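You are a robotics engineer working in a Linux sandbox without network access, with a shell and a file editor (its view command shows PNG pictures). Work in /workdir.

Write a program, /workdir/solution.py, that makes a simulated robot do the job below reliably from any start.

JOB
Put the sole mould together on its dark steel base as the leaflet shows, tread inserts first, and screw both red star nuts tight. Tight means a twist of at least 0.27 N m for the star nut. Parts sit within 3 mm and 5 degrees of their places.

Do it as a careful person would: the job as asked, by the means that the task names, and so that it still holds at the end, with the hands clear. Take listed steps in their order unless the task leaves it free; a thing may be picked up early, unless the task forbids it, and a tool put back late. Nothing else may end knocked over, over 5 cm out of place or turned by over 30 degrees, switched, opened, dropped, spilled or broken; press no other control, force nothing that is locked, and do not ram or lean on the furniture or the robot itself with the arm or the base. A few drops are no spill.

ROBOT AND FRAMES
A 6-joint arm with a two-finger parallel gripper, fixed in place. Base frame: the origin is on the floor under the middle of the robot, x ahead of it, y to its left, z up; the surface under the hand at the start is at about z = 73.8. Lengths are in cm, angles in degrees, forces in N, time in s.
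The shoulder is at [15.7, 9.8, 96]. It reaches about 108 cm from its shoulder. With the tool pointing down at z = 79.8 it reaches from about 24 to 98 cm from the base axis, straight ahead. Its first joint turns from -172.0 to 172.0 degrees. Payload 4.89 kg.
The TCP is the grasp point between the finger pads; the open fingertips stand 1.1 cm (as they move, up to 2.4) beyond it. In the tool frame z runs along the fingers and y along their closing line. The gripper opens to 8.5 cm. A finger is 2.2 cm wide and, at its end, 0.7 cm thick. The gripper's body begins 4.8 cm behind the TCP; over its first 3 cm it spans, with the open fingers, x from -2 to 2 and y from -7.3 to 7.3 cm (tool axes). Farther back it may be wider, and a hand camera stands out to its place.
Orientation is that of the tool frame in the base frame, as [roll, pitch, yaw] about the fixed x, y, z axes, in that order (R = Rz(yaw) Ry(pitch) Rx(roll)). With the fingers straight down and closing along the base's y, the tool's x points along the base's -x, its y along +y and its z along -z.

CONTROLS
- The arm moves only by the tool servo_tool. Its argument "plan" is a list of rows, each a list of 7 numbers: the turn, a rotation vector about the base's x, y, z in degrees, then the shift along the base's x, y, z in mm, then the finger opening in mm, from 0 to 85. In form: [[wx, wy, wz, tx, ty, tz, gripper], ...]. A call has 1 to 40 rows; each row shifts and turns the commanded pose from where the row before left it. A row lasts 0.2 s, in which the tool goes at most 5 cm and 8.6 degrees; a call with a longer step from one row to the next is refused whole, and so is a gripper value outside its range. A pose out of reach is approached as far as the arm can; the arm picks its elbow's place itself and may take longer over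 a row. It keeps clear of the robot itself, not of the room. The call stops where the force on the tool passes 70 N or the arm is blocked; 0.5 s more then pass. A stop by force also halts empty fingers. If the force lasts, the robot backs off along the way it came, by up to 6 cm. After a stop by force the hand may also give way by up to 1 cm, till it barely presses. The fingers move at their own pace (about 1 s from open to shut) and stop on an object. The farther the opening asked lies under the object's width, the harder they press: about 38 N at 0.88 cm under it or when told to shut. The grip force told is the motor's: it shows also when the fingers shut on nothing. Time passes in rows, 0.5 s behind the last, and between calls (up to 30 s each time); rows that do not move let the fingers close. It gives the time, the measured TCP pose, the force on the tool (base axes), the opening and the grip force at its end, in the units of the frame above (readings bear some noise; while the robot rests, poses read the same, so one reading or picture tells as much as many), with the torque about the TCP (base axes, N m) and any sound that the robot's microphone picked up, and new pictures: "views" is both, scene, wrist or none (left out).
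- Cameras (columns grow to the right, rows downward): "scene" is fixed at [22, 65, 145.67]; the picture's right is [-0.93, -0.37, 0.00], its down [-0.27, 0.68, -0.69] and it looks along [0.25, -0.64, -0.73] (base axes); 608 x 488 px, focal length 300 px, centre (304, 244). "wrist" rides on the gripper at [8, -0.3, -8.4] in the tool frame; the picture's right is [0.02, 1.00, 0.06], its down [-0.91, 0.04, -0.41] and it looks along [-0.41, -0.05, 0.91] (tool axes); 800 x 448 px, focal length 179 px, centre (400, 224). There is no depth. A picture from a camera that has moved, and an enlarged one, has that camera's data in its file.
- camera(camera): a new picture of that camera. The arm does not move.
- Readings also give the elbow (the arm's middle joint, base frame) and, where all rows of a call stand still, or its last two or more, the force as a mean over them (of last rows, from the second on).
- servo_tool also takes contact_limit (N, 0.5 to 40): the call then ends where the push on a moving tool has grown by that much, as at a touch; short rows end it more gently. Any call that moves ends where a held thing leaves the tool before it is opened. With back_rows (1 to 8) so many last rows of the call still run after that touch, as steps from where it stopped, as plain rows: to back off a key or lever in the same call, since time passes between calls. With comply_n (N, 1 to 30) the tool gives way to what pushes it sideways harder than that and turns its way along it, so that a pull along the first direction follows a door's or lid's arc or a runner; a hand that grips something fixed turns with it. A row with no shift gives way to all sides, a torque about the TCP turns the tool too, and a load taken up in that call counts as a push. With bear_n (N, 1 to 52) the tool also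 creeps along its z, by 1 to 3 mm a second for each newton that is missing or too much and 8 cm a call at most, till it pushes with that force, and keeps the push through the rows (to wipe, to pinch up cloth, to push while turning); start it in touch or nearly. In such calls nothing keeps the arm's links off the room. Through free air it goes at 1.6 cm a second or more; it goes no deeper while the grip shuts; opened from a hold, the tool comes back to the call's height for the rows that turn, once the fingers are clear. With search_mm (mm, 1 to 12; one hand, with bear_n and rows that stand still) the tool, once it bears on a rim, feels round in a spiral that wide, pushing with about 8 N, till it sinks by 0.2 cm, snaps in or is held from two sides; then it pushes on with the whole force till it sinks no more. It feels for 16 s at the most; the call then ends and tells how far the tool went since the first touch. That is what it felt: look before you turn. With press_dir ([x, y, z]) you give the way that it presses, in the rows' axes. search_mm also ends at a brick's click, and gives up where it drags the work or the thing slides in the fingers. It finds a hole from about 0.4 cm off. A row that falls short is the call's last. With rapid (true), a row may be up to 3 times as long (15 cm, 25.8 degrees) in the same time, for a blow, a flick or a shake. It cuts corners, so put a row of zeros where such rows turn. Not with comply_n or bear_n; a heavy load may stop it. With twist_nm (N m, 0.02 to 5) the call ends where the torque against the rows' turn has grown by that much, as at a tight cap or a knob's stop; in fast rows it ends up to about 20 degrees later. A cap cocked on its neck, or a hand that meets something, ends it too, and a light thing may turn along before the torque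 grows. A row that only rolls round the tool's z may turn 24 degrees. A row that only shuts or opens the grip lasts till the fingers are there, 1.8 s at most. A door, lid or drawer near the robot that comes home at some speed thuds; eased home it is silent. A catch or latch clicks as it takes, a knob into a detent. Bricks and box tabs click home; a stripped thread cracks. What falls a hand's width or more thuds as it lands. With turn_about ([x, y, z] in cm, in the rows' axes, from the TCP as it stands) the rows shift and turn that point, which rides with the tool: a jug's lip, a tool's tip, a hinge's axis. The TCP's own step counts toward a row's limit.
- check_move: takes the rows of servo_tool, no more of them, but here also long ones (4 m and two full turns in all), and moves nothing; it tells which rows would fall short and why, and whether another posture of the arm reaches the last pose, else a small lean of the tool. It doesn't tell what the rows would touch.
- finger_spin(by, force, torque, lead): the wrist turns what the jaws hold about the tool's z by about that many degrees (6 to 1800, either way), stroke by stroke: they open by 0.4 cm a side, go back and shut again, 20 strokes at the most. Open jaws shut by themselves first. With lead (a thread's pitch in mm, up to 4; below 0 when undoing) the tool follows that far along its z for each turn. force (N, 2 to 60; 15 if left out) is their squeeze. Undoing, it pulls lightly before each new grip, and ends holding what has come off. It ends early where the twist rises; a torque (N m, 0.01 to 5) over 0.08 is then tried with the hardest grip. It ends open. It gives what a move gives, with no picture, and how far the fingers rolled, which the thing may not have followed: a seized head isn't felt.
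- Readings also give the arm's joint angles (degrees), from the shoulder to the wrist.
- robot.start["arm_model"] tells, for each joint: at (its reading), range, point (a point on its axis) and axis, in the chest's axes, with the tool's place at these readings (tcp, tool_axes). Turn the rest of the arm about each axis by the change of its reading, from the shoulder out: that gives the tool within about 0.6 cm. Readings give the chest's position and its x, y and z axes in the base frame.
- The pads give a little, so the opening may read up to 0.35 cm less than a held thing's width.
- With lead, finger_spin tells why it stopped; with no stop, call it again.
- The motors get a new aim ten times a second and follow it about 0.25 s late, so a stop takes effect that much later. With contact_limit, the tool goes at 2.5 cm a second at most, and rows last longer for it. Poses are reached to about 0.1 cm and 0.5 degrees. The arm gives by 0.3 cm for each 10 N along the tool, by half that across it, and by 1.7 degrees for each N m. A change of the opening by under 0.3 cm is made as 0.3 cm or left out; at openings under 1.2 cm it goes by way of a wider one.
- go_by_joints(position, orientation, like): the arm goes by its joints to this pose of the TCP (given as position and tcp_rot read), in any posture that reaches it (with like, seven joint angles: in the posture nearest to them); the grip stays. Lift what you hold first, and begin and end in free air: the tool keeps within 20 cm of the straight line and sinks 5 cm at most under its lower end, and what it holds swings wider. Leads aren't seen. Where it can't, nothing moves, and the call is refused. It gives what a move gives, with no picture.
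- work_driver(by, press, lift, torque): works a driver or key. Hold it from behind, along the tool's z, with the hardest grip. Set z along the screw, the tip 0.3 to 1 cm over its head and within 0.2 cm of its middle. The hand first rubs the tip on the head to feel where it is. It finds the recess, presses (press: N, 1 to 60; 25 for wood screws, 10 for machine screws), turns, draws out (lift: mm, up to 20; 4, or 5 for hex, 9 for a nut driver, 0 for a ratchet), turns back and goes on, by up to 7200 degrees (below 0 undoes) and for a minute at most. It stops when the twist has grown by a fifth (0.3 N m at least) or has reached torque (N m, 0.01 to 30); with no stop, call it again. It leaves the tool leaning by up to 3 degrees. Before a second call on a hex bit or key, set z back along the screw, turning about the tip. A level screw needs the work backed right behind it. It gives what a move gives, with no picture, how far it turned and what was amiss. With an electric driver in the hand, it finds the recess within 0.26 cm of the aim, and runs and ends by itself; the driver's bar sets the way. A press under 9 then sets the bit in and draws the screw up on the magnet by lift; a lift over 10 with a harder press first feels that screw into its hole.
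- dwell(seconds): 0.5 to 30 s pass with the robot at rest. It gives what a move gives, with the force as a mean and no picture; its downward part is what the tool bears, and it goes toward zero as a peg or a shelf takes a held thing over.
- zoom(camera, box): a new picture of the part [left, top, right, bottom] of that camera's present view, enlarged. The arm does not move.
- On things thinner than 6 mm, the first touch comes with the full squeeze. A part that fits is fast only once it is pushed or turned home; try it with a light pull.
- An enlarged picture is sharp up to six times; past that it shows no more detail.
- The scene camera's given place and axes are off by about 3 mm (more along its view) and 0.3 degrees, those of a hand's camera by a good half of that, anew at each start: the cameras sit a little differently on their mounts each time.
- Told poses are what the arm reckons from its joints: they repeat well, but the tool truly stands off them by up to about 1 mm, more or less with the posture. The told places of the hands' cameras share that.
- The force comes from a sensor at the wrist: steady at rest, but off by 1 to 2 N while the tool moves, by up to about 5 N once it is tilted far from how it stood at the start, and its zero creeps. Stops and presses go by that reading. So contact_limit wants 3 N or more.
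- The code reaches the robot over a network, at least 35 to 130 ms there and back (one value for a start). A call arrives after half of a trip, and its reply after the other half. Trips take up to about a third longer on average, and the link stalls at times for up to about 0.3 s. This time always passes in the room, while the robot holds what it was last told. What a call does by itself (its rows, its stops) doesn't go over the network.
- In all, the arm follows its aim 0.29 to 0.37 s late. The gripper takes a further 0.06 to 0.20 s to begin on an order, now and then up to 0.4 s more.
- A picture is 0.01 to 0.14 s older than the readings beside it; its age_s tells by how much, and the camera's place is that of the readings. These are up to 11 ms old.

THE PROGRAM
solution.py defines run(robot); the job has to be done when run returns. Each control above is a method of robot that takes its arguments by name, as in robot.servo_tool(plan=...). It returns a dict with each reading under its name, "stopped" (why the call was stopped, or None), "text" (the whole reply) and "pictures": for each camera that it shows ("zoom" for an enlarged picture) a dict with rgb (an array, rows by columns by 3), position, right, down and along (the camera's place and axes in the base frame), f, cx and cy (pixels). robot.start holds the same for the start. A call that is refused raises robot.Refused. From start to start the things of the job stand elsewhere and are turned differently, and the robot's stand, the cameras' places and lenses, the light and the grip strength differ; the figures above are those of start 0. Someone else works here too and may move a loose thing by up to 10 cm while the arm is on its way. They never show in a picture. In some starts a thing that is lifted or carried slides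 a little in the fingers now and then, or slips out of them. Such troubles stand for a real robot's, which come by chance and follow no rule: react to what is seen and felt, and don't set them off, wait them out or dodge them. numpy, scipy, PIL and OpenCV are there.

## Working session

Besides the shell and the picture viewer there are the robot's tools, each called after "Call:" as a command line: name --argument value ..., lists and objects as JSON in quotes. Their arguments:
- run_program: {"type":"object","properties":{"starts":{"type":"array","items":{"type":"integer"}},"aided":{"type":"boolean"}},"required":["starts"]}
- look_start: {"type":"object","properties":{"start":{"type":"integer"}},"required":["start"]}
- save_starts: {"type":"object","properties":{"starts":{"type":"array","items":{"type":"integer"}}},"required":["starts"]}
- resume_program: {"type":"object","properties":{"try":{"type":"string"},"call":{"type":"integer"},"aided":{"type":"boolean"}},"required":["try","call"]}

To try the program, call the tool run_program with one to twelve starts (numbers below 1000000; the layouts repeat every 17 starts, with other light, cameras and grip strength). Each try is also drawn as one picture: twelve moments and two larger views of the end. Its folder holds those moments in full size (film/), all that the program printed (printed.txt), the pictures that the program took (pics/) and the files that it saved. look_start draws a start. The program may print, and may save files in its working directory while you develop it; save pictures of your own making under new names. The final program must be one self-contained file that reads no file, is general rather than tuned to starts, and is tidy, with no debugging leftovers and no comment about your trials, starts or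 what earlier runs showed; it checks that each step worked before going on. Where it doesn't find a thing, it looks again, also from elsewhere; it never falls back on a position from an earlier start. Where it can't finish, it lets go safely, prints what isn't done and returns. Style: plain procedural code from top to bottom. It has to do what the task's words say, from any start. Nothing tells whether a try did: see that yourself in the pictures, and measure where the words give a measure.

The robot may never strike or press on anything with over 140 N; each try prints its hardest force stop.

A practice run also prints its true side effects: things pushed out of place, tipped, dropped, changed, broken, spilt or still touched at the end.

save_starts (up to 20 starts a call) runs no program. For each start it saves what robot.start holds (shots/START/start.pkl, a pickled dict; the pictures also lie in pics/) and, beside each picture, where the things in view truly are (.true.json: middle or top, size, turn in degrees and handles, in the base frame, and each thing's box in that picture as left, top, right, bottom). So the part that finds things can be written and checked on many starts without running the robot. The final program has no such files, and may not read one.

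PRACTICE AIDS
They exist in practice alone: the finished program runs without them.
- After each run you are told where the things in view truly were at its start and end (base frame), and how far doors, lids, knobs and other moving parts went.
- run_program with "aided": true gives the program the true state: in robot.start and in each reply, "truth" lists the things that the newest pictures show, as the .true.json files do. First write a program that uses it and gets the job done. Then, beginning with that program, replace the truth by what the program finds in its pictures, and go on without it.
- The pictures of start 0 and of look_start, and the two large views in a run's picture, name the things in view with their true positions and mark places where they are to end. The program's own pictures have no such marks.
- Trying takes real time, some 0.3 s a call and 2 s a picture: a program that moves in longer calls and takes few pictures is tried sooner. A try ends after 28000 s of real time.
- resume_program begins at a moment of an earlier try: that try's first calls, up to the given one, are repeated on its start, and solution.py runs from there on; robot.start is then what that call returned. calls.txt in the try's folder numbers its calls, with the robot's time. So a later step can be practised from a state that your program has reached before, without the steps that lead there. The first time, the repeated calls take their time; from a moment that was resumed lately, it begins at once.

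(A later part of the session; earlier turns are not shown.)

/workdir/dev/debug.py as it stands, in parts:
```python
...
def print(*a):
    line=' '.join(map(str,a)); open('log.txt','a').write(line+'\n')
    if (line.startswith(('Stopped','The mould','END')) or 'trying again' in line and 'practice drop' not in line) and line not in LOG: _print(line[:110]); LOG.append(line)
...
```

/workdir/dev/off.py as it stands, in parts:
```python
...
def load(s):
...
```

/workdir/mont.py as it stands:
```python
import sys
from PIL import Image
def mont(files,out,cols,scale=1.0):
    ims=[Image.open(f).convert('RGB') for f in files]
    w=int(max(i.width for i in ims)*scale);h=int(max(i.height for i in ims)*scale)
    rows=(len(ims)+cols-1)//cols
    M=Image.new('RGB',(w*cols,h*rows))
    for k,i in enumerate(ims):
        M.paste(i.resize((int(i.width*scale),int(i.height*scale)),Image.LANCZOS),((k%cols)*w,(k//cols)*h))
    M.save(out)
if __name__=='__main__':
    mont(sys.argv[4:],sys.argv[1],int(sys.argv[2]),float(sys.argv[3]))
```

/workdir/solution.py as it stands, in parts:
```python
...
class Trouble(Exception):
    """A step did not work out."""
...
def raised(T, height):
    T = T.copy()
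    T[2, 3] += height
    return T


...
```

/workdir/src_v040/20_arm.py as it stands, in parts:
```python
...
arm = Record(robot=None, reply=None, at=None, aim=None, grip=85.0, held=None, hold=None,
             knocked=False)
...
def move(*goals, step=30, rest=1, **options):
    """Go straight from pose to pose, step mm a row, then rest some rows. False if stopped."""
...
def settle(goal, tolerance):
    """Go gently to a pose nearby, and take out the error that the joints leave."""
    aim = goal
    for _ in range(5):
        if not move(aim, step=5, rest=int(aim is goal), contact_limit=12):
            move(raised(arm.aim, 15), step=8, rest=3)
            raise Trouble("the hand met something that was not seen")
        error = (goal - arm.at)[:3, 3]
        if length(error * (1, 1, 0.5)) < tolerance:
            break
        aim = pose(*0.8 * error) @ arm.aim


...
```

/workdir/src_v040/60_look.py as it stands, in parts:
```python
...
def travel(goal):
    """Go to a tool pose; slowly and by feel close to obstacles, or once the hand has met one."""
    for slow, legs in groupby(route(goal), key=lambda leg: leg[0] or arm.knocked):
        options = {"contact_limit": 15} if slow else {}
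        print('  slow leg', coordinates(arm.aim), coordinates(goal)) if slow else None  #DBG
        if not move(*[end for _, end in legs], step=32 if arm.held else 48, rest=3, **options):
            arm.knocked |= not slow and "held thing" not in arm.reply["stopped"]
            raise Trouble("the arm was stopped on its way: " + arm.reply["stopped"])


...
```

Call:
run_program --starts '[122]' --aided true

```text
start 122: the program ran to its end; ended at 177 s after 76 calls; force stops 0; side effects: none; picture: runs/041_start122/film.png
truly, at the start (base frame, cm): toe tread insert middle [72.4, 42.3, 75.3], turned -23.0 degrees; waist tread insert middle [88.9, 28.5, 75.3], turned 77.0 degrees; heel tread insert middle [46.1, 38.9, 75.3], turned 36.0 degrees; copper size slug middle [68.6, -15.6, 75.5], turned -53.0 degrees; green dotted mould wall middle [61.7, -35.1, 75.5], turned 111.0 degrees; orange dotted mould wall middle [57.7, 24.0, 75.5], turned -76.0 degrees; mould top plate middle [38.1, -34.7, 76.0], turned -114.0 degrees; guide pin middle [71.6, 32.5, 77.7], turned 179.0 degrees; guide pin middle [71.5, 27.5, 77.7], turned 179.0 degrees; vent pin middle [66.7, 35.4, 75.8], turned -73.0 degrees; sprue bush middle [66.5, -3.6, 76.4], turned 55.0 degrees; clamp collar middle [49.8, 29.7, 75.3], turned 109.0 degrees; guide pin middle [75.6, -31.6, 77.7], turned 179.0 degrees; guide pin middle [75.5, -36.6, 77.7], turned 179.0 degrees; vent pin middle [65.8, -46.0, 75.5], turned -161.0 degrees; clamp collar middle [47.2, 4.2, 75.3], turned -15.0 degrees
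truly, at the end (base frame, cm): toe tread insert middle [72.4, 42.3, 75.3], turned -23.0 degrees; waist tread insert middle [56.4, -7.1, 77.7], turned -91.0 degrees; heel tread insert middle [46.1, 38.9, 75.3], turned 36.0 degrees; copper size slug middle [68.6, -15.6, 75.5], turned -53.0 degrees; green dotted mould wall middle [61.7, -35.1, 75.5], turned 111.0 degrees; orange dotted mould wall middle [57.7, 24.0, 75.5], turned -76.0 degrees; mould top plate middle [38.1, -34.7, 76.0], turned -114.0 degrees; guide pin middle [71.6, 32.5, 77.7], turned 179.0 degrees; guide pin middle [71.5, 27.5, 77.7], turned 179.0 degrees; vent pin middle [66.7, 35.4, 75.8], turned -73.0 degrees; sprue bush middle [66.5, -3.6, 76.4], turned 55.0 degrees; clamp collar middle [49.8, 29.7, 75.3], turned 109.0 degrees; guide pin middle [75.6, -31.6, 77.7], turned 179.0 degrees; guide pin middle [75.5, -36.6, 77.7], turned 179.0 degrees; vent pin middle [65.8, -46.0, 75.5], turned -161.0 degrees; clamp collar middle [47.2, 4.2, 75.3], turned -15.0 degrees
Stopped: end of test. Not done: heel insert, toe insert, size slug, guide pin, orange wall, green wall, top pl
END calls 76 real 151 cpu 53 MB 274
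```

```bash
cd /workdir && cut -c1-260 runs/041_start122/log.txt; ls runs/040_start122/pics | head -70 | tr '\n' ' '; python - <<'E'
import json,glob
for f in sorted(glob.glob('/workdir/runs/040_start122/pics/*.json'))[22:36]:
    d=json.load(open(f)); print(f[-20:],d.get('position'),d.get('along'))
E
```

```text
base 0.7562589413447782 [565.47 -66.52 773.5 ] -90.79436897496043 [ 0.97 -0.13  2.68] [-0.03 -0.25 -0.07]
  scan c35 [660.   0.] r 460
world 20 leaflet 0.86 missing [] odd [('vent pin', 90, 0)] min score 0.78
== step 0 calls 35 real 60 cpu 28 MB 268
drag  waist insert t 54.9 calls 35 [891.42 288.41 754.05] [891.5  286.09 784.35 -88.   -20.    -0.  ] [-75.18  27.36   0.  ]
  slow leg [716.55 286.09 844.35 -88.   -20.    -0.  ] [891.5  286.09 844.35 -88.   -20.    -0.  ]
  close look 0.95 [-0.2  -0.68  0.41] [-0.    0.   -0.05]
  STOP [891.4 285.9 780.9 -87.8 -20.1  -0. ] [891.3  285.41 776.76 -88.05 -20.    -0.  ] {'step': 4, 'contact_limit': 5} [0.9, -0.3, 1.0] [0.05, 0.07, -0.04] stopped in row 9: the force on the tool changed by as much as was asked; the commanded pos 0.0
  dragged [-73.9   28.99  -4.26] [2.8, -0.8, 12.4] None
  scan c49 [816.05 315.09] r 156
  scan c53 [816.78 316.82] r 71
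  examine [(88, 0, 0.4), (88, 0, 0.1), (88, 0, 0.5)]
waist insert t 132.0 calls 53 at [816.95 316.4  754.37] tilt 0 cost 8.3 pick [800.3  318.63 770.16 166.94   0.     0.  ] gaps 6 3 put [580.91 -70.79 793.78  -0.79   0.     0.01] depth 8
  close look 0.9 [-0.13 -0.7   0.11] [0.   0.   0.41]
  at pick [0.52 0.3  0.36] [ 0.04  0.19 -0.35] [0.0, -0.1, 0.2]
  gripped 58.7 of 58.3 48.7 [0.0, -0.6, 0.0]
  lifted 58.7 [0.0, -0.2, -2.0] [0.03, 0.02, -0.01]
  hold 0.97 [0.2  0.28 0.05] [ 0.01 -0.64 -0.34] 58.7
  over [580.86 -71.17] [-0.16 -0.13 10.42] [ 0.08 -0.14  0.13] drop 0 [0.5, 0.3, -1.3] 162.4
  down [581.  -71.5] 0.5 [0.1, -0.3, 0.3] [0.07, -0.04, -0.01] None 164.6
  after 1.0 [ 0.07 -0.21  0.  ] [ 0.   -0.    0.24]
  scan c75 [564.24 -72.37] r 71
  examine [(86, 0, 24.0), (86, 0, 24.0), (86, 0, 24.0)]
Traceback (most recent call last):
  File "solution.py", line 1899, in run
    assemble(*TREAD, "guide pin")
    ~~~~~~~~^^^^^^^^^^^^^^^^^^^^^
  File "solution.py", line 2007, in assemble
    checkpoint(); install('waist insert',seats_of('waist insert')[0]); raise Trouble('end of test')
                                                                       ^^^^^^^^^^^^^^^^^^^^^^^^^^^^
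<run_path>.Trouble: end of test

Stopped: end of test. Not done: heel insert, toe insert, size slug, guide pin, orange wall, green wall, top plate, vent pin, sprue bush, collar, star nut, tightening the nuts.
END calls 76 real 151 cpu 53 MB 274
000_scene.json 000_scene.png 000_wrist.json 000_wrist.png 002_zoom.json 002_zoom.png 005_zoom.json 005_zoom.png 007_zoom.json 007_zoom.png 010_zoom.json 010_zoom.png 012_zoom.json 012_zoom.png 015_zoom.json 015_zoom.png 017_zoom.json 017_zoom.png 020_zoom.json 020_zoom.png 021_zoom.json 021_zoom.png 023_zoom.json 023_zoom.png 024_zoom.json 024_zoom.png 027_zoom.json 027_zoom.png 028_zoom.json 028_zoom.png 030_zoom.json 030_zoom.png 031_zoom.json 031_zoom.png 034_zoom.json 034_zoom.png 035_zoom.json 035_zoom.png 037_zoom.json 037_zoom.png 038_zoom.json 038_zoom.png 041_zoom.json 041_zoom.png 042_zoom.json 042_zoom.png 048_zoom.json 048_zoom.png 062_zoom.json 062_zoom.png 064_zoom.json 064_zoom.png 069_zoom.json 069_zoom.png 073_zoom.json 073_zoom.png 077_zoom.json 077_zoom.png 088_zoom.json 088_zoom.png 096_zoom.json 096_zoom.png 098_zoom.json 098_zoom.png 100_zoom.json 100_zoom.png 103_zoom.json 103_zoom.png 106_zoom.json 106_zoom.png 2/pics/042_zoom.json [38.41, 0.3, 115.98] [0.4363, -0.0322, -0.8992]
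2/pics/048_zoom.json [89.19, 38.8, 89.4] [-0.0131, -0.6625, -0.749]
2/pics/062_zoom.json [79.97, 20.44, 113.21] [0.3468, 0.1079, -0.9318]
2/pics/064_zoom.json [74.53, 40.17, 106.2] [0.3518, 0.1101, -0.9296]
2/pics/069_zoom.json [82.71, 28.36, 97.74] [0.3462, 0.1227, -0.9301]
2/pics/073_zoom.json [77.51, 39.79, 97.7] [0.346, 0.1229, -0.9301]
2/pics/077_zoom.json [89.4, 33.36, 91.14] [-0.3475, 0.1185, -0.9302]
2/pics/088_zoom.json [50.0, -6.74, 89.81] [0.361, -0.04, -0.9318]
2/pics/096_zoom.json [52.09, -16.61, 106.06] [0.3605, -0.0854, -0.9288]
2/pics/098_zoom.json [54.96, 3.9, 106.07] [0.3599, -0.085, -0.9291]
2/pics/100_zoom.json [52.6, -12.67, 100.03] [0.3603, -0.0856, -0.9289]
2/pics/103_zoom.json [54.39, -0.15, 100.04] [0.3604, -0.0847, -0.929]
2/pics/106_zoom.json [39.92, 35.13, 91.39] [0.3187, 0.1909, -0.9285]
2/pics/119_zoom.json [57.12, 6.14, 90.09] [-0.0427, -0.3672, -0.9291]
```

```bash
cd /workdir && python mont.py pics/m122.png 2 0.7 runs/040_start122/pics/088_zoom.png runs/040_start122/pics/096_zoom.png; ls pics/m122* ; cat src/30_eye.py
```

```text
pics/m122.png

# ---------------------------------------------------------------- seeing

eye = Record(mount=None, f=None, size=None, error=np.eye(4))
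RESTING = (5, 5, 1.0, 0.1, 0.1, 5)    # how far each coordinate of a fitted pose may stray
LOOSE = (3, 3, 3, 10, 10, 10)
GLARE = 243                           # brightness from which colours are washed out
MARGIN = 160                          # room round a plan for the largest pattern


def camera_pose(picture):
    T = np.eye(4)
    axes = np.transpose([picture[k] for k in ("right", "down", "along")])
    T[:3, :3] = Rotation.from_matrix(axes).as_matrix()
    T[:3, 3] = np.multiply(picture["position"], 10)
    return T


def lens(view):
    """The calibrated pose of the camera that took a view."""
    return view.told @ eye.error


def project(view, points):
    """The pixels at which a view shows these points."""
    q = apply(inverse(lens(view)), points)
    return q[:, :2] / np.maximum(q[:, 2:], 1) * view.f + view.centre


def sample(image, pixels):
    pixels = pixels.astype(np.float32).reshape(len(pixels), -1, 2)
    return cv2.remap(image, pixels, None, cv2.INTER_LINEAR)


def make_view(picture):
    """A picture with its camera, its grain, and a mask of what the hand leaves free."""
    view = Record(rgb=picture["rgb"], told=camera_pose(picture), f=picture["f"], tool=arm.at,
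                  centre=np.array([picture["cx"], picture["cy"]]) - 0.5)
    free = np.full(view.rgb.shape[:2], 255, np.uint8)
    for box in finger_boxes(opening()):
        hull = cv2.convexHull(project(view, apply(arm.at, corners(box))).astype(np.int32))
        cv2.fillConvexPoly(free, hull, 0)
    view.free = cv2.erode(free, None, iterations=4, borderValue=0)
    slope = ndimage.gaussian_filter(view.rgb.astype(np.float32), (1.3, 0.8, 0), (0, 1, 0))
    view.grain = max(0.5, float(np.median(length(slope[::3, ::3]))))
    return view


def look(points):
    """An enlarged wrist picture that takes in these points."""
    q = apply(inverse(arm.at @ eye.mount), points)
    pixels = np.clip(q[:, :2] / np.maximum(q[:, 2:], 1) * eye.f + eye.size / 2, 0, eye.size)
    half = eye.size / 2 * np.clip((np.ptp(pixels, axis=0) / eye.size).max(), 1 / 6, 1)
    middle = np.clip((pixels.min(0) + pixels.max(0)) / 2, half, eye.size - half)
    box = np.r_[middle - half, middle + half].round().astype(int).tolist()
    return make_view(arm.robot.zoom(camera="wrist", box=box)["pictures"]["zoom"])


def in_view(view, points):
    return sample(view.free, project(view, points))[:, 0] == 255


def hidden(points, origin, things):
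    """Which of the points the things hide from a camera at origin."""
    result = np.zeros(len(points), bool)
    for thing in things:
        into = inverse(thing.pose)
        p = apply(into, points)
        ray = unit(apply(into, origin) - p) + 1e-9
        for tier in thing.shape.tiers:
            a = (np.r_[tier.outline.min(0), tier.low] - p) / ray
            b = (np.r_[tier.outline.max(0), tier.high - tier.chamfer] - p) / ray
            near, far = np.maximum(np.minimum(a, b).max(1), 0.8), np.maximum(a, b).min(1)
            hit = np.flatnonzero(near < far)
            if len(hit):
                along = np.linspace(near[hit], far[hit], 9)[..., None]
                result[hit] |= within(tier, p[hit] + along * ray[hit]).any(0)
    return result


def model_edges(thing, view):
    """Points on the thing's edges that the view should show, and their directions."""
    origin = lens(view)[:3, 3]
    e = apply(inverse(thing.pose), origin)
    edges = []
    for tier in thing.shape.tiers:
        p, t = tier.rim, tier.along
        out = np.c_[t[:, 1], -t[:, 0]]
        side = ((e[:2] - p) * out).sum(1)
        facing = side > 0
        bevel = facing | (side + e[2] - tier.high > 0)
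        for keep, rim, z in ((bevel, p, tier.high - tier.chamfer),
                             (~bevel & (e[2] > tier.high), p - out * tier.chamfer, tier.high),
                             (facing | (e[2] < tier.low), p, tier.low)):
            edges.append(np.c_[at_height(rim, z), at_height(t, 0)][keep])
        for i in np.flatnonzero(facing != np.roll(facing, 1)):
            x, y = p[i] if abs(side[i]) < abs(side[i - 1]) else p[i - 1]
            edges += [[(x, y, z, 0, 0, 1)]
                      for z in np.arange(tier.low + 1, tier.high - tier.chamfer - 0.5, 1.5)]
    for x, y, z, radius, through in thing.shape.rings:
        if e[2] > z or through and e[2] < 0:
            p, t = resample(circle(radius, x, y), 24)
            edges.append(np.c_[at_height(p, z if e[2] > z else 0.3), at_height(t, 0)])
    edges = np.vstack(edges)
    points = apply(thing.pose, edges[:, :3])
    keep = in_view(view, points) & ~hidden(points, origin, [thing])
    return points[keep], edges[keep, 3:] @ thing.pose[:3, :3].T


def nearest_edges(view, points, directions, span):
    """Search span mm to both sides of each model edge for the picture's edge.

    Gives the offsets in mm, the way in which each is measured, and which were found.
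    """
    camera = lens(view)
    q = apply(inverse(camera), points)
    pixels = project(view, points)
    along = unit(project(view, points + 0.1 * directions) - pixels)
    across = np.c_[along[:, 1], -along[:, 0]]
    way = np.c_[across, -(across * q[:, :2]).sum(1) / q[:, 2]] * view.f / q[:, 2:]
    scale = length(way)
    width = np.maximum(span * scale, 1.5)[:, None]
    steps = np.arange(-int(width.max()) - 7, int(width.max()) + 7.1, 0.5)
    line = pixels[:, None] + steps[:, None] * across[:, None]
    profile = np.mean([sample(view.rgb, line + k * along[:, None]) for k in (-1.5, 0, 1.5)], 0)
    slope = 2 * length(ndimage.gaussian_filter1d(profile, 1.6, axis=1, order=1))
    peak = (slope >= np.roll(slope, 1, 1)) & (slope > np.roll(slope, -1, 1))
    peak &= slope - ndimage.grey_opening(slope, (1, 13)) > 2.5 * view.grain    # not a soft shadow
    peak &= (abs(steps) <= width) & (sample(view.free, line) > 0)
    merit = peak * np.minimum(slope, 30 * view.grain) ** 0.5 * np.exp(-(steps / width) ** 2)
    k, i = merit.argmax(1), np.arange(len(points))
    a, b, c = slope[i, k - 1], slope[i, k], slope[i, k + 1]
    offset = steps[k] + 0.25 * np.clip((a - c) / (a - 2 * b + c - 1e-9), -1, 1)
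    return offset / scale, unit(way) @ camera[:3, :3].T, merit[i, k] > 0


def leverage(frame, points, ways):
    """How far each point goes along its way for small shifts and turns of a frame."""
    ways = ways @ frame[:3, :3]
    return np.c_[ways, np.radians(np.cross(apply(inverse(frame), points), ways))]


def fit(thing, views, stray, others=(), span=2.5, frame=np.eye(4), calibrate=False):
    """The thing at the pose where its edges fit the views best.

    stray tells how far it may shift along and turn about the frame's axes. Its score is
    the share of its edges that were found; the others may hide about half of them. With
    calibrate, the camera's place on the hand is fitted as well.
    """
    thing = put(thing, thing.pose)
    stray = np.r_[stray, (2, 2, 2, 0.3, 0.3, 0.3) if calibrate else ()]
    total = np.zeros(len(stray))
    slacks = [max(1, length(lens(view)[:3, 3] - centre(thing)) / 230) for view in views]
    for reach in np.r_[span, np.geomspace(span, 0.6, 5)]:
        pivot = frame.copy()
        pivot[:3, 3] = centre(thing)
        table, whole = [], 0
        for view, slack in zip(views, slacks):
            points, directions = model_edges(thing, view)
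            shown = ~hidden(points, lens(view)[:3, 3], others)
            points, directions, whole = points[shown], directions[shown], whole + len(points)
            if len(points) >= 12:
                offsets, ways, found = nearest_edges(view, points, directions, reach * slack)
                table.append(np.c_[offsets, found, leverage(pivot, points, ways),
                                   -leverage(lens(view), points, ways)] / slack)
        if not table:
            return changed(thing, score=0.0)
        table = np.vstack(table)
        offsets, found, rows = table[:, 0], table[:, 1] > 0, table[:, 2:2 + len(stray)]
        step = np.zeros(len(stray))
        for softness in (0.7, 0.4, 0.25, 0.25):
            weight = found / (1 + ((offsets - rows @ step) / (softness * reach)) ** 2)
            step = np.linalg.solve(rows.T * weight @ rows + np.diag(stray ** -2.0),
                                   rows.T @ (weight * offsets) - total * stray ** -2.0)
        total += step
        thing.pose = pivot @ nudge(step[:6]) @ inverse(pivot) @ thing.pose
        if calibrate:
            eye.error = eye.error @ nudge(step[6:])
        matched = found & (abs(offsets - rows @ step) < 0.5)
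        thing.score = matched.sum() / max(len(matched), 0.45 * whole)
    return thing


def top_view(view, image, z, low, size):
    """An image of the view, mapped onto the level plane z at 1 mm a pixel."""
    square = np.array([(0, 0), (100, 0), (100, 100), (0, 100)]) + lens(view)[:2, 3]
    mapping = cv2.getPerspectiveTransform(project(view, at_height(square, z)).astype(np.float32),
                                          (square - low).astype(np.float32))
    return cv2.warpPerspective(image, mapping, size)


def coloured(rgb, colour, margin=0.0):
    """Which pixels have this colour, saturated by a margin; glare turns brass and copper pale."""
    hue, saturation, value = cv2.split(cv2.cvtColor(rgb.astype(np.float32), cv2.COLOR_RGB2HSV))
    wanted, tolerance, least, most = COLOURS[colour]
    glare = (value > GLARE) & (hue < 90) & (colour in ("brass", "copper"))
    saturated = (saturation >= least + margin) & (saturation <= most)
    return (abs(wrap(hue - wanted)) <= tolerance) & saturated | glare


def make_plan(views, z, low, high):
    """The views merged on the level plane z: its colours, and its edges in 12 directions."""
    size = tuple((high - low).astype(int).tolist())
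    x, y = np.meshgrid(*(np.arange(n, dtype=np.float32) for n in size), sparse=True)
    nearest = np.full(size[::-1], np.inf, np.float32)
    field = np.zeros(size[::-1], np.complex64)
    plan = Record(low=low, rgb=np.zeros((*size[::-1], 3), np.uint8), edges={})
    for view in views:
        foot = (lens(view)[:3, 3] - np.r_[low, z]).astype(np.float32)
        distance = (x - foot[0]) ** 2 + (y - foot[1]) ** 2 + foot[2] ** 2
        free = cv2.erode(top_view(view, view.free, z, low, size), None) == 255
        take = free & (distance < nearest)
        smooth = cv2.GaussianBlur(view.rgb, (0, 0), max(0.8, 0.5 * view.f / foot[2]))
        flat = top_view(view, smooth, z, low, size)
        dx, dy = (cv2.Sobel(flat, cv2.CV_32F, *order)[take] for order in ((1, 0), (0, 1)))
        field[take] = ((dx + 1j * dy) ** 2).sum(1) / (8 * view.grain) ** 2
        nearest[take], plan.rgb[take] = distance[take], flat[take]
    strength = np.clip(np.sqrt(abs(field)) - 1.5, 0, 4.4)
    field /= abs(field) + 1e-6
    for k in range(12):
        agreement = np.clip(3 * (field * complex(np.exp(-2j * np.pi * k / 12))).real - 1.7, 0, 1)
        edges = cv2.dilate((strength * agreement + 0.5).astype(np.uint8), np.ones((2, 2)))
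        edges = np.pad(edges, MARGIN)
        for i, j in product((0, 1), (0, 1)):
            plan.edges[k, i, j] = edges[i::2, j::2].copy()
    return plan


def match(plan, points, directions, yaws, colour="any", least=0.6):
    """Where a flat pattern of up to 63 edge points fits the plan: (x, y, yaw, share found)."""
    points = points @ (1, 1j)
    normals = np.angle(directions @ (1j, -1), deg=True)
    allowed = coloured(plan.rgb[1::2, 1::2], colour).astype(np.uint8)
    allowed = cv2.dilate(allowed, None, iterations=5)
    rows, columns = allowed.shape
    best, best_yaw = np.zeros_like(allowed), np.zeros(allowed.shape)
    for yaw in yaws:
        total = np.zeros_like(best)
        turned = np.round(points * np.exp(1j * np.radians(yaw))) + MARGIN * (1 + 1j)
        for p, k in zip(turned, np.round((normals + yaw) / 15).astype(int) % 12):
            (top, i), (left, j) = divmod(int(p.imag), 2), divmod(int(p.real), 2)
            total += plan.edges[k, i, j][top:top + rows, left:left + columns]
        best_yaw[total > best] = yaw
        np.maximum(best, total, out=best)
    shares = best * allowed / np.float32(4 * len(points))
    places = []
    while len(places) < 60 and shares.max() > least:
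        row, column = np.unravel_index(shares.argmax(), shares.shape)
        x, y = plan.low + (2 * column - 0.5, 2 * row - 0.5)
        places.append((x, y, best_yaw[row, column], shares.max()))
        cv2.circle(shares, (int(column), int(row)), 2, 0, -1)
    return places
```

View /workdir/runs/040_start122/pics/096_zoom.png

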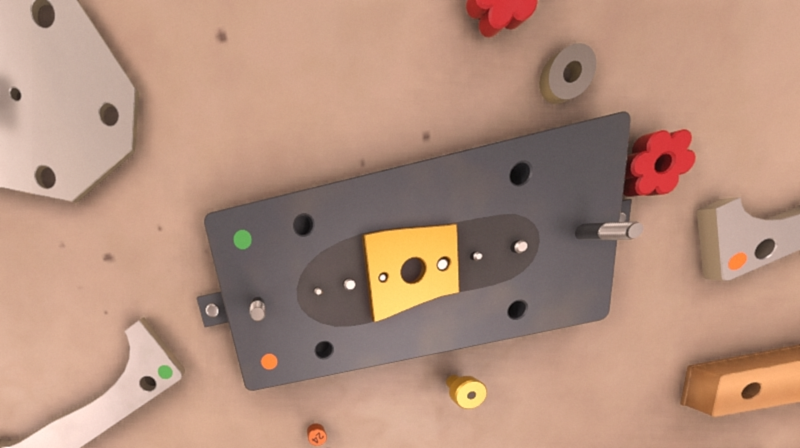

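```bash
cd /workdir && python - <<'E'
def sub(f,a,b):
    s=open(f).read(); assert s.count(a)==1,(f,a,s.count(a)); open(f,'w').write(s.replace(a,b))
sub('src/20_arm.py','''            move(raised(arm.aim, 15), step=8, rest=3)
            raise Trouble("the hand met something that was not seen")
''','''            stopped = arm.reply["stopped"]
            move(raised(arm.aim, 15), step=8, rest=3)
            raise Trouble("the arm " + stopped)
''')
sub('src/60_look.py','"the arm was stopped on its way: " + ','"the arm " + ')
open('src/50_plan.py','a').write('\n')
E
python build.py final && awk 'length>100' solution.py; python - <<'E'
import ast,re
s=open('/workdir/solution.py').read(); t=ast.parse(s)
names=[]
for n in t.body:
    if isinstance(n,(ast.FunctionDef,ast.ClassDef)): names.append(n.name)
    elif isinstance(n,ast.Assign): names+=[x.id for a in n.targets for x in ast.walk(a) if isinstance(x,ast.Name)]
    elif isinstance(n,(ast.Import,ast.ImportFrom)): names+=[a.asname or a.name for a in n.names]
used={x.id for x in ast.walk(t) if isinstance(x,ast.Name) and isinstance(x.ctx,ast.Load)}
print('unused',[n for n in names if n not in used],'dups',[n for n in set(names) if names.count(n)>1])
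import builtins
stored={x.id for x in ast.walk(t) if isinstance(x,ast.Name) and isinstance(x.ctx,ast.Store)}|{a.arg for a in ast.walk(t) if isinstance(a,ast.arg)}
print('undefined',used-stored-set(names)-set(dir(builtins)))
print([len(m.group(1))-1 for m in re.finditer(r'(\n+)# -----',s)])
E
rm -rf src_v040; cp -r src src_v042; cp solution.py dev/solution_042.py; md5sum solution.py
```

```text
unused ['run'] dups []
undefined {'trouble'}
[2, 2, 2, 2, 2, 2, 2, 2, 2]
25ef7dbce3796154db886600a9820cff  solution.py
```

Call:
run_program --starts '[123,124,125,126,127,128]'

```text
start 123: the program ran to its end; ended at 1252 s after 558 calls; force stops 0; side effects: none; picture: runs/042_start123/film.png
truly, at the start (base frame, cm): toe tread insert middle [48.3, 1.2, 74.5], turned 52.0 degrees; waist tread insert middle [79.0, 39.2, 74.5], turned -7.0 degrees; heel tread insert middle [71.0, 35.1, 74.5], turned -5.0 degrees; copper size slug middle [58.1, -33.0, 74.7], turned 99.0 degrees; green dotted mould wall middle [72.1, -19.8, 74.8], turned -88.0 degrees; orange dotted mould wall middle [43.9, 9.9, 74.8], turned -5.0 degrees; mould top plate middle [38.2, -46.0, 75.3], turned -61.0 degrees; guide pin middle [78.6, 25.5, 77.0], turned 173.0 degrees; guide pin middle [78.0, 20.5, 77.0], turned 173.0 degrees; vent pin middle [73.3, 21.9, 75.1], turned -1.0 degrees; sprue bush middle [56.8, 29.5, 75.7], turned -158.0 degrees; clamp collar middle [67.8, 8.7, 74.5], turned -88.0 degrees; guide pin middle [76.1, -38.7, 77.0], turned 173.0 degrees; guide pin middle [75.6, -43.6, 77.0], turned 173.0 degrees; vent pin middle [70.2, -21.4, 76.5], turned 76.0 degrees; clamp collar middle [67.0, 15.1, 74.5], turned 134.0 degrees
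truly, at the end (base frame, cm): green dotted mould wall middle [56.8, -11.7, 77.2], turned -97.0 degrees; mould top plate middle [59.6, -12.0, 79.1], turned -97.0 degrees; guide pin middle [56.0, -4.6, 77.2], turned 143.0 degrees; guide pin middle [64.8, -5.7, 77.2], turned 142.0 degrees; vent pin middle [58.9, -17.1, 78.9], turned -84.0 degrees; sprue bush middle [59.6, -12.0, 79.8], turned 142.0 degrees; guide pin middle [63.2, -19.6, 77.2], turned 172.0 degrees; guide pin middle [54.4, -18.5, 77.2], turned 173.0 degrees; vent pin middle [60.3, -6.8, 78.9], turned 17.0 degrees; clamp collar middle [58.4, -23.1, 79.1], turned 97.0 degrees; star nut middle [58.3, -23.1, 80.6], turned -13.0 degrees; star nut middle [60.9, -1.0, 80.6], turned -14.0 degrees; mould leaflet middle [90.8, -15.7, 87.4], turned -97.0 degrees
The mould is assembled and both star nuts are tight.

start 124: the program ran to its end; ended at 1357 s after 564 calls; force stops 0; side effects: none; picture: runs/042_start124/film.png
truly, at the start (base frame, cm): toe tread insert middle [69.5, 10.5, 73.5], turned -149.0 degrees; waist tread insert middle [45.3, 10.6, 73.5], turned 42.0 degrees; heel tread insert middle [49.3, 44.1, 73.5], turned -136.0 degrees; copper size slug middle [69.2, 42.9, 73.7], turned 130.0 degrees; green dotted mould wall middle [71.9, -41.3, 73.8], turned 60.0 degrees; orange dotted mould wall middle [51.8, 22.0, 73.8], turned 5.0 degrees; mould top plate middle [52.0, -48.8, 74.3], turned 87.0 degrees; guide pin middle [81.5, 33.6, 76.0], turned 178.0 degrees; guide pin middle [81.3, 28.6, 76.0], turned 178.0 degrees; vent pin middle [72.0, 46.0, 74.1], turned -104.0 degrees; sprue bush middle [80.1, -6.9, 74.7], turned -107.0 degrees; clamp collar middle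 [87.7, 22.2, 73.5], turned -173.0 degrees; guide pin middle [83.9, -30.6, 76.0], turned 178.0 degrees; guide pin middle [83.7, -35.6, 76.0], turned 178.0 degrees; vent pin middle [54.3, -28.3, 74.1], turned 150.0 degrees; clamp collar middle [44.9, -9.0, 73.5], turned -77.0 degrees
truly, at the end (base frame, cm): green dotted mould wall middle [62.5, -5.2, 76.2], turned -92.0 degrees; orange dotted mould wall middle [68.2, -5.5, 76.2], turned -92.0 degrees; mould top plate middle [65.4, -5.3, 78.1], turned 87.0 degrees; guide pin middle [61.3, 1.8, 76.2], turned 147.0 degrees; guide pin middle [70.0, 1.5, 76.2], turned 147.0 degrees; vent pin middle [65.2, -10.5, 77.9], turned 149.0 degrees; sprue bush middle [65.4, -5.3, 78.8], turned -135.0 degrees; clamp collar middle [64.9, -16.5, 78.1], turned -159.0 degrees; guide pin middle [69.5, -12.5, 76.2], turned -167.0 degrees; guide pin middle [60.7, -12.2, 76.2], turned 178.0 degrees; vent pin middle [65.6, -0.1, 77.9], turned 117.0 degrees; clamp collar middle [65.9, 5.7, 78.1], turned -62.0 degrees; star nut middle [65.0, -16.4, 79.6], turned 151.0 degrees; star nut middle [65.9, 5.8, 79.6], turned 121.0 degrees; mould leaflet middle [95.4, -2.6, 86.4], turned -88.0 degrees
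collar: the fingers did not close on it; trying again
The mould is assembled and both star nuts are tight.

start 125: the program ran to its end; ended at 1410 s after 592 calls; force stops 0; side effects: none; picture: runs/042_start125/film.png
truly, at the start (base frame, cm): toe tread insert middle [94.2, -20.9, 75.4], turned -119.0 degrees; waist tread insert middle [84.4, 40.2, 75.4], turned 163.0 degrees; heel tread insert middle [56.8, 39.6, 75.4], turned 174.0 degrees; copper size slug middle [75.1, 27.0, 75.6], turned -155.0 degrees; green dotted mould wall middle [76.5, -30.1, 75.7], turned 80.0 degrees; orange dotted mould wall middle [67.0, 44.3, 75.7], turned -61.0 degrees; mould top plate middle [44.9, -24.7, 76.2], turned 66.0 degrees; guide pin middle [75.7, 47.4, 77.9], turned -177.0 degrees; guide pin middle [76.0, 42.4, 77.9], turned -177.0 degrees; vent pin middle [56.3, 45.5, 76.0], turned 137.0 degrees; sprue bush middle [57.6, 25.5, 76.6], turned 168.0 degrees; clamp collar middle [78.3, 53.6, 75.4], turned 66.0 degrees; guide pin middle [83.8, -16.3, 77.9], turned -177.0 degrees; guide pin middle [84.1, -21.2, 77.9], turned -177.0 degrees; vent pin middle [70.0, -26.7, 76.0], turned -12.0 degrees; clamp collar middle [55.8, 60.4, 75.4], turned -166.0 degrees
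truly, at the end (base frame, cm): green dotted mould wall middle [60.3, 7.2, 78.1], turned -87.0 degrees; orange dotted mould wall middle [66.0, 7.4, 78.1], turned -88.0 degrees; mould top plate middle [63.1, 7.3, 80.0], turned 93.0 degrees; guide pin middle [58.4, 14.1, 78.1], turned 168.0 degrees; guide pin middle [67.2, 14.5, 78.1], turned 168.0 degrees; vent pin middle [62.9, 12.5, 79.8], turned 14.0 degrees; sprue bush middle [63.1, 7.4, 80.7], turned 140.0 degrees; clamp collar middle [62.6, 18.4, 80.0], turned 38.0 degrees; guide pin middle [67.9, 0.5, 78.1], turned -163.0 degrees; guide pin middle [59.1, 0.0, 78.1], turned -163.0 degrees; vent pin middle [63.3, 2.2, 79.8], turned -56.0 degrees; clamp collar middle [63.7, -3.8, 80.0], turned 139.0 degrees; star nut middle [63.7, -3.8, 81.5], turned -139.0 degrees; star nut middle [62.6, 18.4, 81.5], turned -100.0 degrees; mould leaflet middle [94.5, 8.8, 88.2], turned -87.0 degrees
heel insert: the fingers did not close on it; trying again
The mould is assembled and both star nuts are tight.

start 126: the program ran to its end; ended at 1372 s after 623 calls; force stops 0; side effects: none; picture: runs/042_start126/film.png
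truly, at the start (base frame, cm): toe tread insert middle [48.2, -9.9, 74.7], turned 172.0 degrees; waist tread insert middle [57.0, 14.4, 74.7], turned 94.0 degrees; heel tread insert middle [57.2, 22.5, 74.7], turned 109.0 degrees; copper size slug middle [76.4, -11.6, 74.9], turned 108.0 degrees; green dotted mould wall middle [70.2, -39.4, 75.0], turned -92.0 degrees; orange dotted mould wall middle [68.2, 17.1, 75.0], turned 99.0 degrees; mould top plate middle [51.6, -32.9, 75.5], turned -26.0 degrees; guide pin middle [75.1, 26.4, 77.2], turned -179.0 degrees; guide pin middle [75.2, 21.4, 77.2], turned -179.0 degrees; vent pin middle [65.6, 23.8, 75.8], turned 38.0 degrees; sprue bush middle [46.6, 25.4, 75.9], turned 23.0 degrees; clamp collar middle [71.2, 0.8, 74.7], turned -116.0 degrees; guide pin middle [80.9, -37.5, 77.2], turned -179.0 degrees; guide pin middle [81.0, -42.5, 77.2], turned -179.0 degrees; vent pin middle [68.0, -50.8, 75.3], turned 46.0 degrees; clamp collar middle [76.6, 34.0, 74.7], turned 64.0 degrees
truly, at the end (base frame, cm): green dotted mould wall middle [58.3, -13.2, 77.4], turned -89.0 degrees; orange dotted mould wall middle [64.0, -13.2, 77.4], turned -89.0 degrees; mould top plate middle [61.1, -13.3, 79.3], turned -89.0 degrees; guide pin middle [56.6, -6.3, 77.4], turned 136.0 degrees; guide pin middle [65.4, -6.2, 77.4], turned 152.0 degrees; vent pin middle [61.0, -8.0, 79.1], turned -84.0 degrees; sprue bush middle [61.1, -13.2, 80.0], turned -21.0 degrees; guide pin middle [65.6, -20.2, 77.4], turned -179.0 degrees; guide pin middle [56.8, -20.3, 77.4], turned -164.0 degrees; vent pin middle [61.2, -18.4, 79.1], turned 16.0 degrees; clamp collar middle [61.2, -24.4, 79.3], turned 20.0 degrees; star nut middle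 [61.0, -2.1, 80.8], turned 29.0 degrees; star nut middle [61.3, -24.3, 80.8], turned -85.0 degrees; mould leaflet middle [92.8, -14.5, 87.5], turned -89.0 degrees
orange wall: the arm stopped in row 5: the held thing left the tool; the commanded pose is now the measured one; trying again
The mould is assembled and both star nuts are tight.

start 127: the program ran to its end; ended at 1243 s after 577 calls; force stops 0; side effects: none; picture: runs/042_start127/film.png
truly, at the start (base frame, cm): toe tread insert middle [46.7, -4.9, 74.3], turned -5.0 degrees; waist tread insert middle [63.8, 55.0, 74.3], turned -9.0 degrees; heel tread insert middle [39.4, 22.6, 74.3], turned -9.0 degrees; copper size slug middle [86.4, -25.9, 74.5], turned 167.0 degrees; green dotted mould wall middle [55.0, -14.6, 74.5], turned 18.0 degrees; orange dotted mould wall middle [63.7, 38.4, 74.5], turned -84.0 degrees; mould top plate middle [50.2, -38.2, 75.0], turned -94.0 degrees; guide pin middle [68.5, 45.3, 76.7], turned -177.0 degrees; guide pin middle [68.7, 40.3, 76.7], turned -177.0 degrees; vent pin middle [74.2, 32.8, 74.8], turned 8.0 degrees; sprue bush middle [46.3, 49.4, 75.4], turned 2.0 degrees; clamp collar middle [46.6, 44.5, 74.3], turned 64.0 degrees; guide pin middle [76.4, -18.4, 76.7], turned -177.0 degrees; guide pin middle [76.7, -23.4, 76.7], turned -177.0 degrees; clamp collar middle [45.9, 8.7, 74.3], turned -22.0 degrees; star nut middle [34.4, 9.3, 74.9], turned -14.0 degrees
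truly, at the end (base frame, cm): green dotted mould wall middle [53.0, 5.0, 76.9], turned -87.0 degrees; orange dotted mould wall middle [58.7, 5.3, 76.9], turned -87.0 degrees; mould top plate middle [55.8, 5.2, 78.8], turned -87.0 degrees; guide pin middle [51.1, 12.0, 76.9], turned 152.0 degrees; guide pin middle [60.0, 12.3, 76.9], turned 168.0 degrees; vent pin middle [55.5, 10.4, 78.6], turned -80.0 degrees; sprue bush middle [55.9, 5.2, 79.5], turned -55.0 degrees; clamp collar middle [56.4, -6.0, 78.9], turned 5.0 degrees; guide pin middle [60.6, -1.6, 76.9], turned -164.0 degrees; guide pin middle [51.8, -2.0, 76.9], turned -166.0 degrees; vent pin middle [56.0, 0.0, 78.6], turned -152.0 degrees; clamp collar middle [55.3, 16.3, 78.9], turned -20.0 degrees; star nut middle [56.3, -5.9, 80.4], turned 157.0 degrees; star nut middle [55.3, 16.3, 80.4], turned 80.0 degrees; mould leaflet middle [87.3, 6.5, 87.1], turned -89.0 degrees
The mould is assembled and both star nuts are tight.

start 128: the program ran to its end; ended at 1338 s after 599 calls; force stops 0; side effects: none; picture: runs/042_start128/film.png
truly, at the start (base frame, cm): toe tread insert middle [38.8, 24.4, 74.2], turned -137.0 degrees; waist tread insert middle [76.0, 42.4, 74.2], turned 40.0 degrees; heel tread insert middle [69.0, -2.9, 74.2], turned 47.0 degrees; copper size slug middle [65.8, 9.1, 74.4], turned -101.0 degrees; green dotted mould wall middle [83.6, -50.2, 74.4], turned 81.0 degrees; orange dotted mould wall middle [54.2, 30.2, 74.4], turned -57.0 degrees; mould top plate middle [34.9, -11.1, 74.9], turned 130.0 degrees; guide pin middle [68.8, 32.3, 76.6], turned 180.0 degrees; guide pin middle [68.8, 27.3, 76.6], turned 180.0 degrees; sprue bush middle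 [69.8, 47.2, 75.3], turned 126.0 degrees; clamp collar middle [32.0, 7.6, 74.2], turned 81.0 degrees; guide pin middle [73.3, -31.7, 76.6], turned 180.0 degrees; guide pin middle [73.2, -36.7, 76.6], turned 180.0 degrees; vent pin middle [68.3, -13.4, 74.7], turned -42.0 degrees; clamp collar middle [60.9, -26.5, 74.2], turned -161.0 degrees; star nut middle [81.9, 29.1, 74.8], turned -169.0 degrees
truly, at the end (base frame, cm): green dotted mould wall middle [51.1, -7.0, 76.8], turned -90.0 degrees; orange dotted mould wall middle [56.9, -7.0, 76.8], turned -90.0 degrees; mould top plate middle [53.9, -7.0, 78.7], turned 90.0 degrees; guide pin middle [49.6, 0.0, 76.8], turned 151.0 degrees; guide pin middle [58.5, -0.1, 76.8], turned 147.0 degrees; vent pin middle [53.9, -12.2, 78.5], turned -108.0 degrees; sprue bush middle [54.0, -7.0, 79.4], turned 67.0 degrees; clamp collar middle [54.0, 4.0, 78.8], turned 83.0 degrees; guide pin middle [58.4, -14.0, 76.8], turned 180.0 degrees; guide pin middle [49.5, -14.0, 76.8], turned -166.0 degrees; vent pin middle [54.0, -1.8, 78.5], turned -87.0 degrees; clamp collar middle [54.0, -18.1, 78.8], turned -144.0 degrees; star nut middle [53.9, -18.1, 80.3], turned -69.0 degrees; star nut middle [54.1, 4.1, 80.3], turned 14.0 degrees; mould leaflet middle [85.8, -10.6, 87.0], turned -91.0 degrees
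top plate: the fingers did not close on it; trying again
The mould is assembled and both star nuts are tight.
```

```bash
cd /workdir && md5sum solution.py && wc -l solution.py && ls runs | tail -15
```

```text
25ef7dbce3796154db886600a9820cff  solution.py
1888 solution.py
039_start99
040_start117
040_start118
040_start119
040_start120
040_start121
040_start122
041_start122
042_start123
042_start124
042_start125
042_start126
042_start127
042_start128
tmp
```

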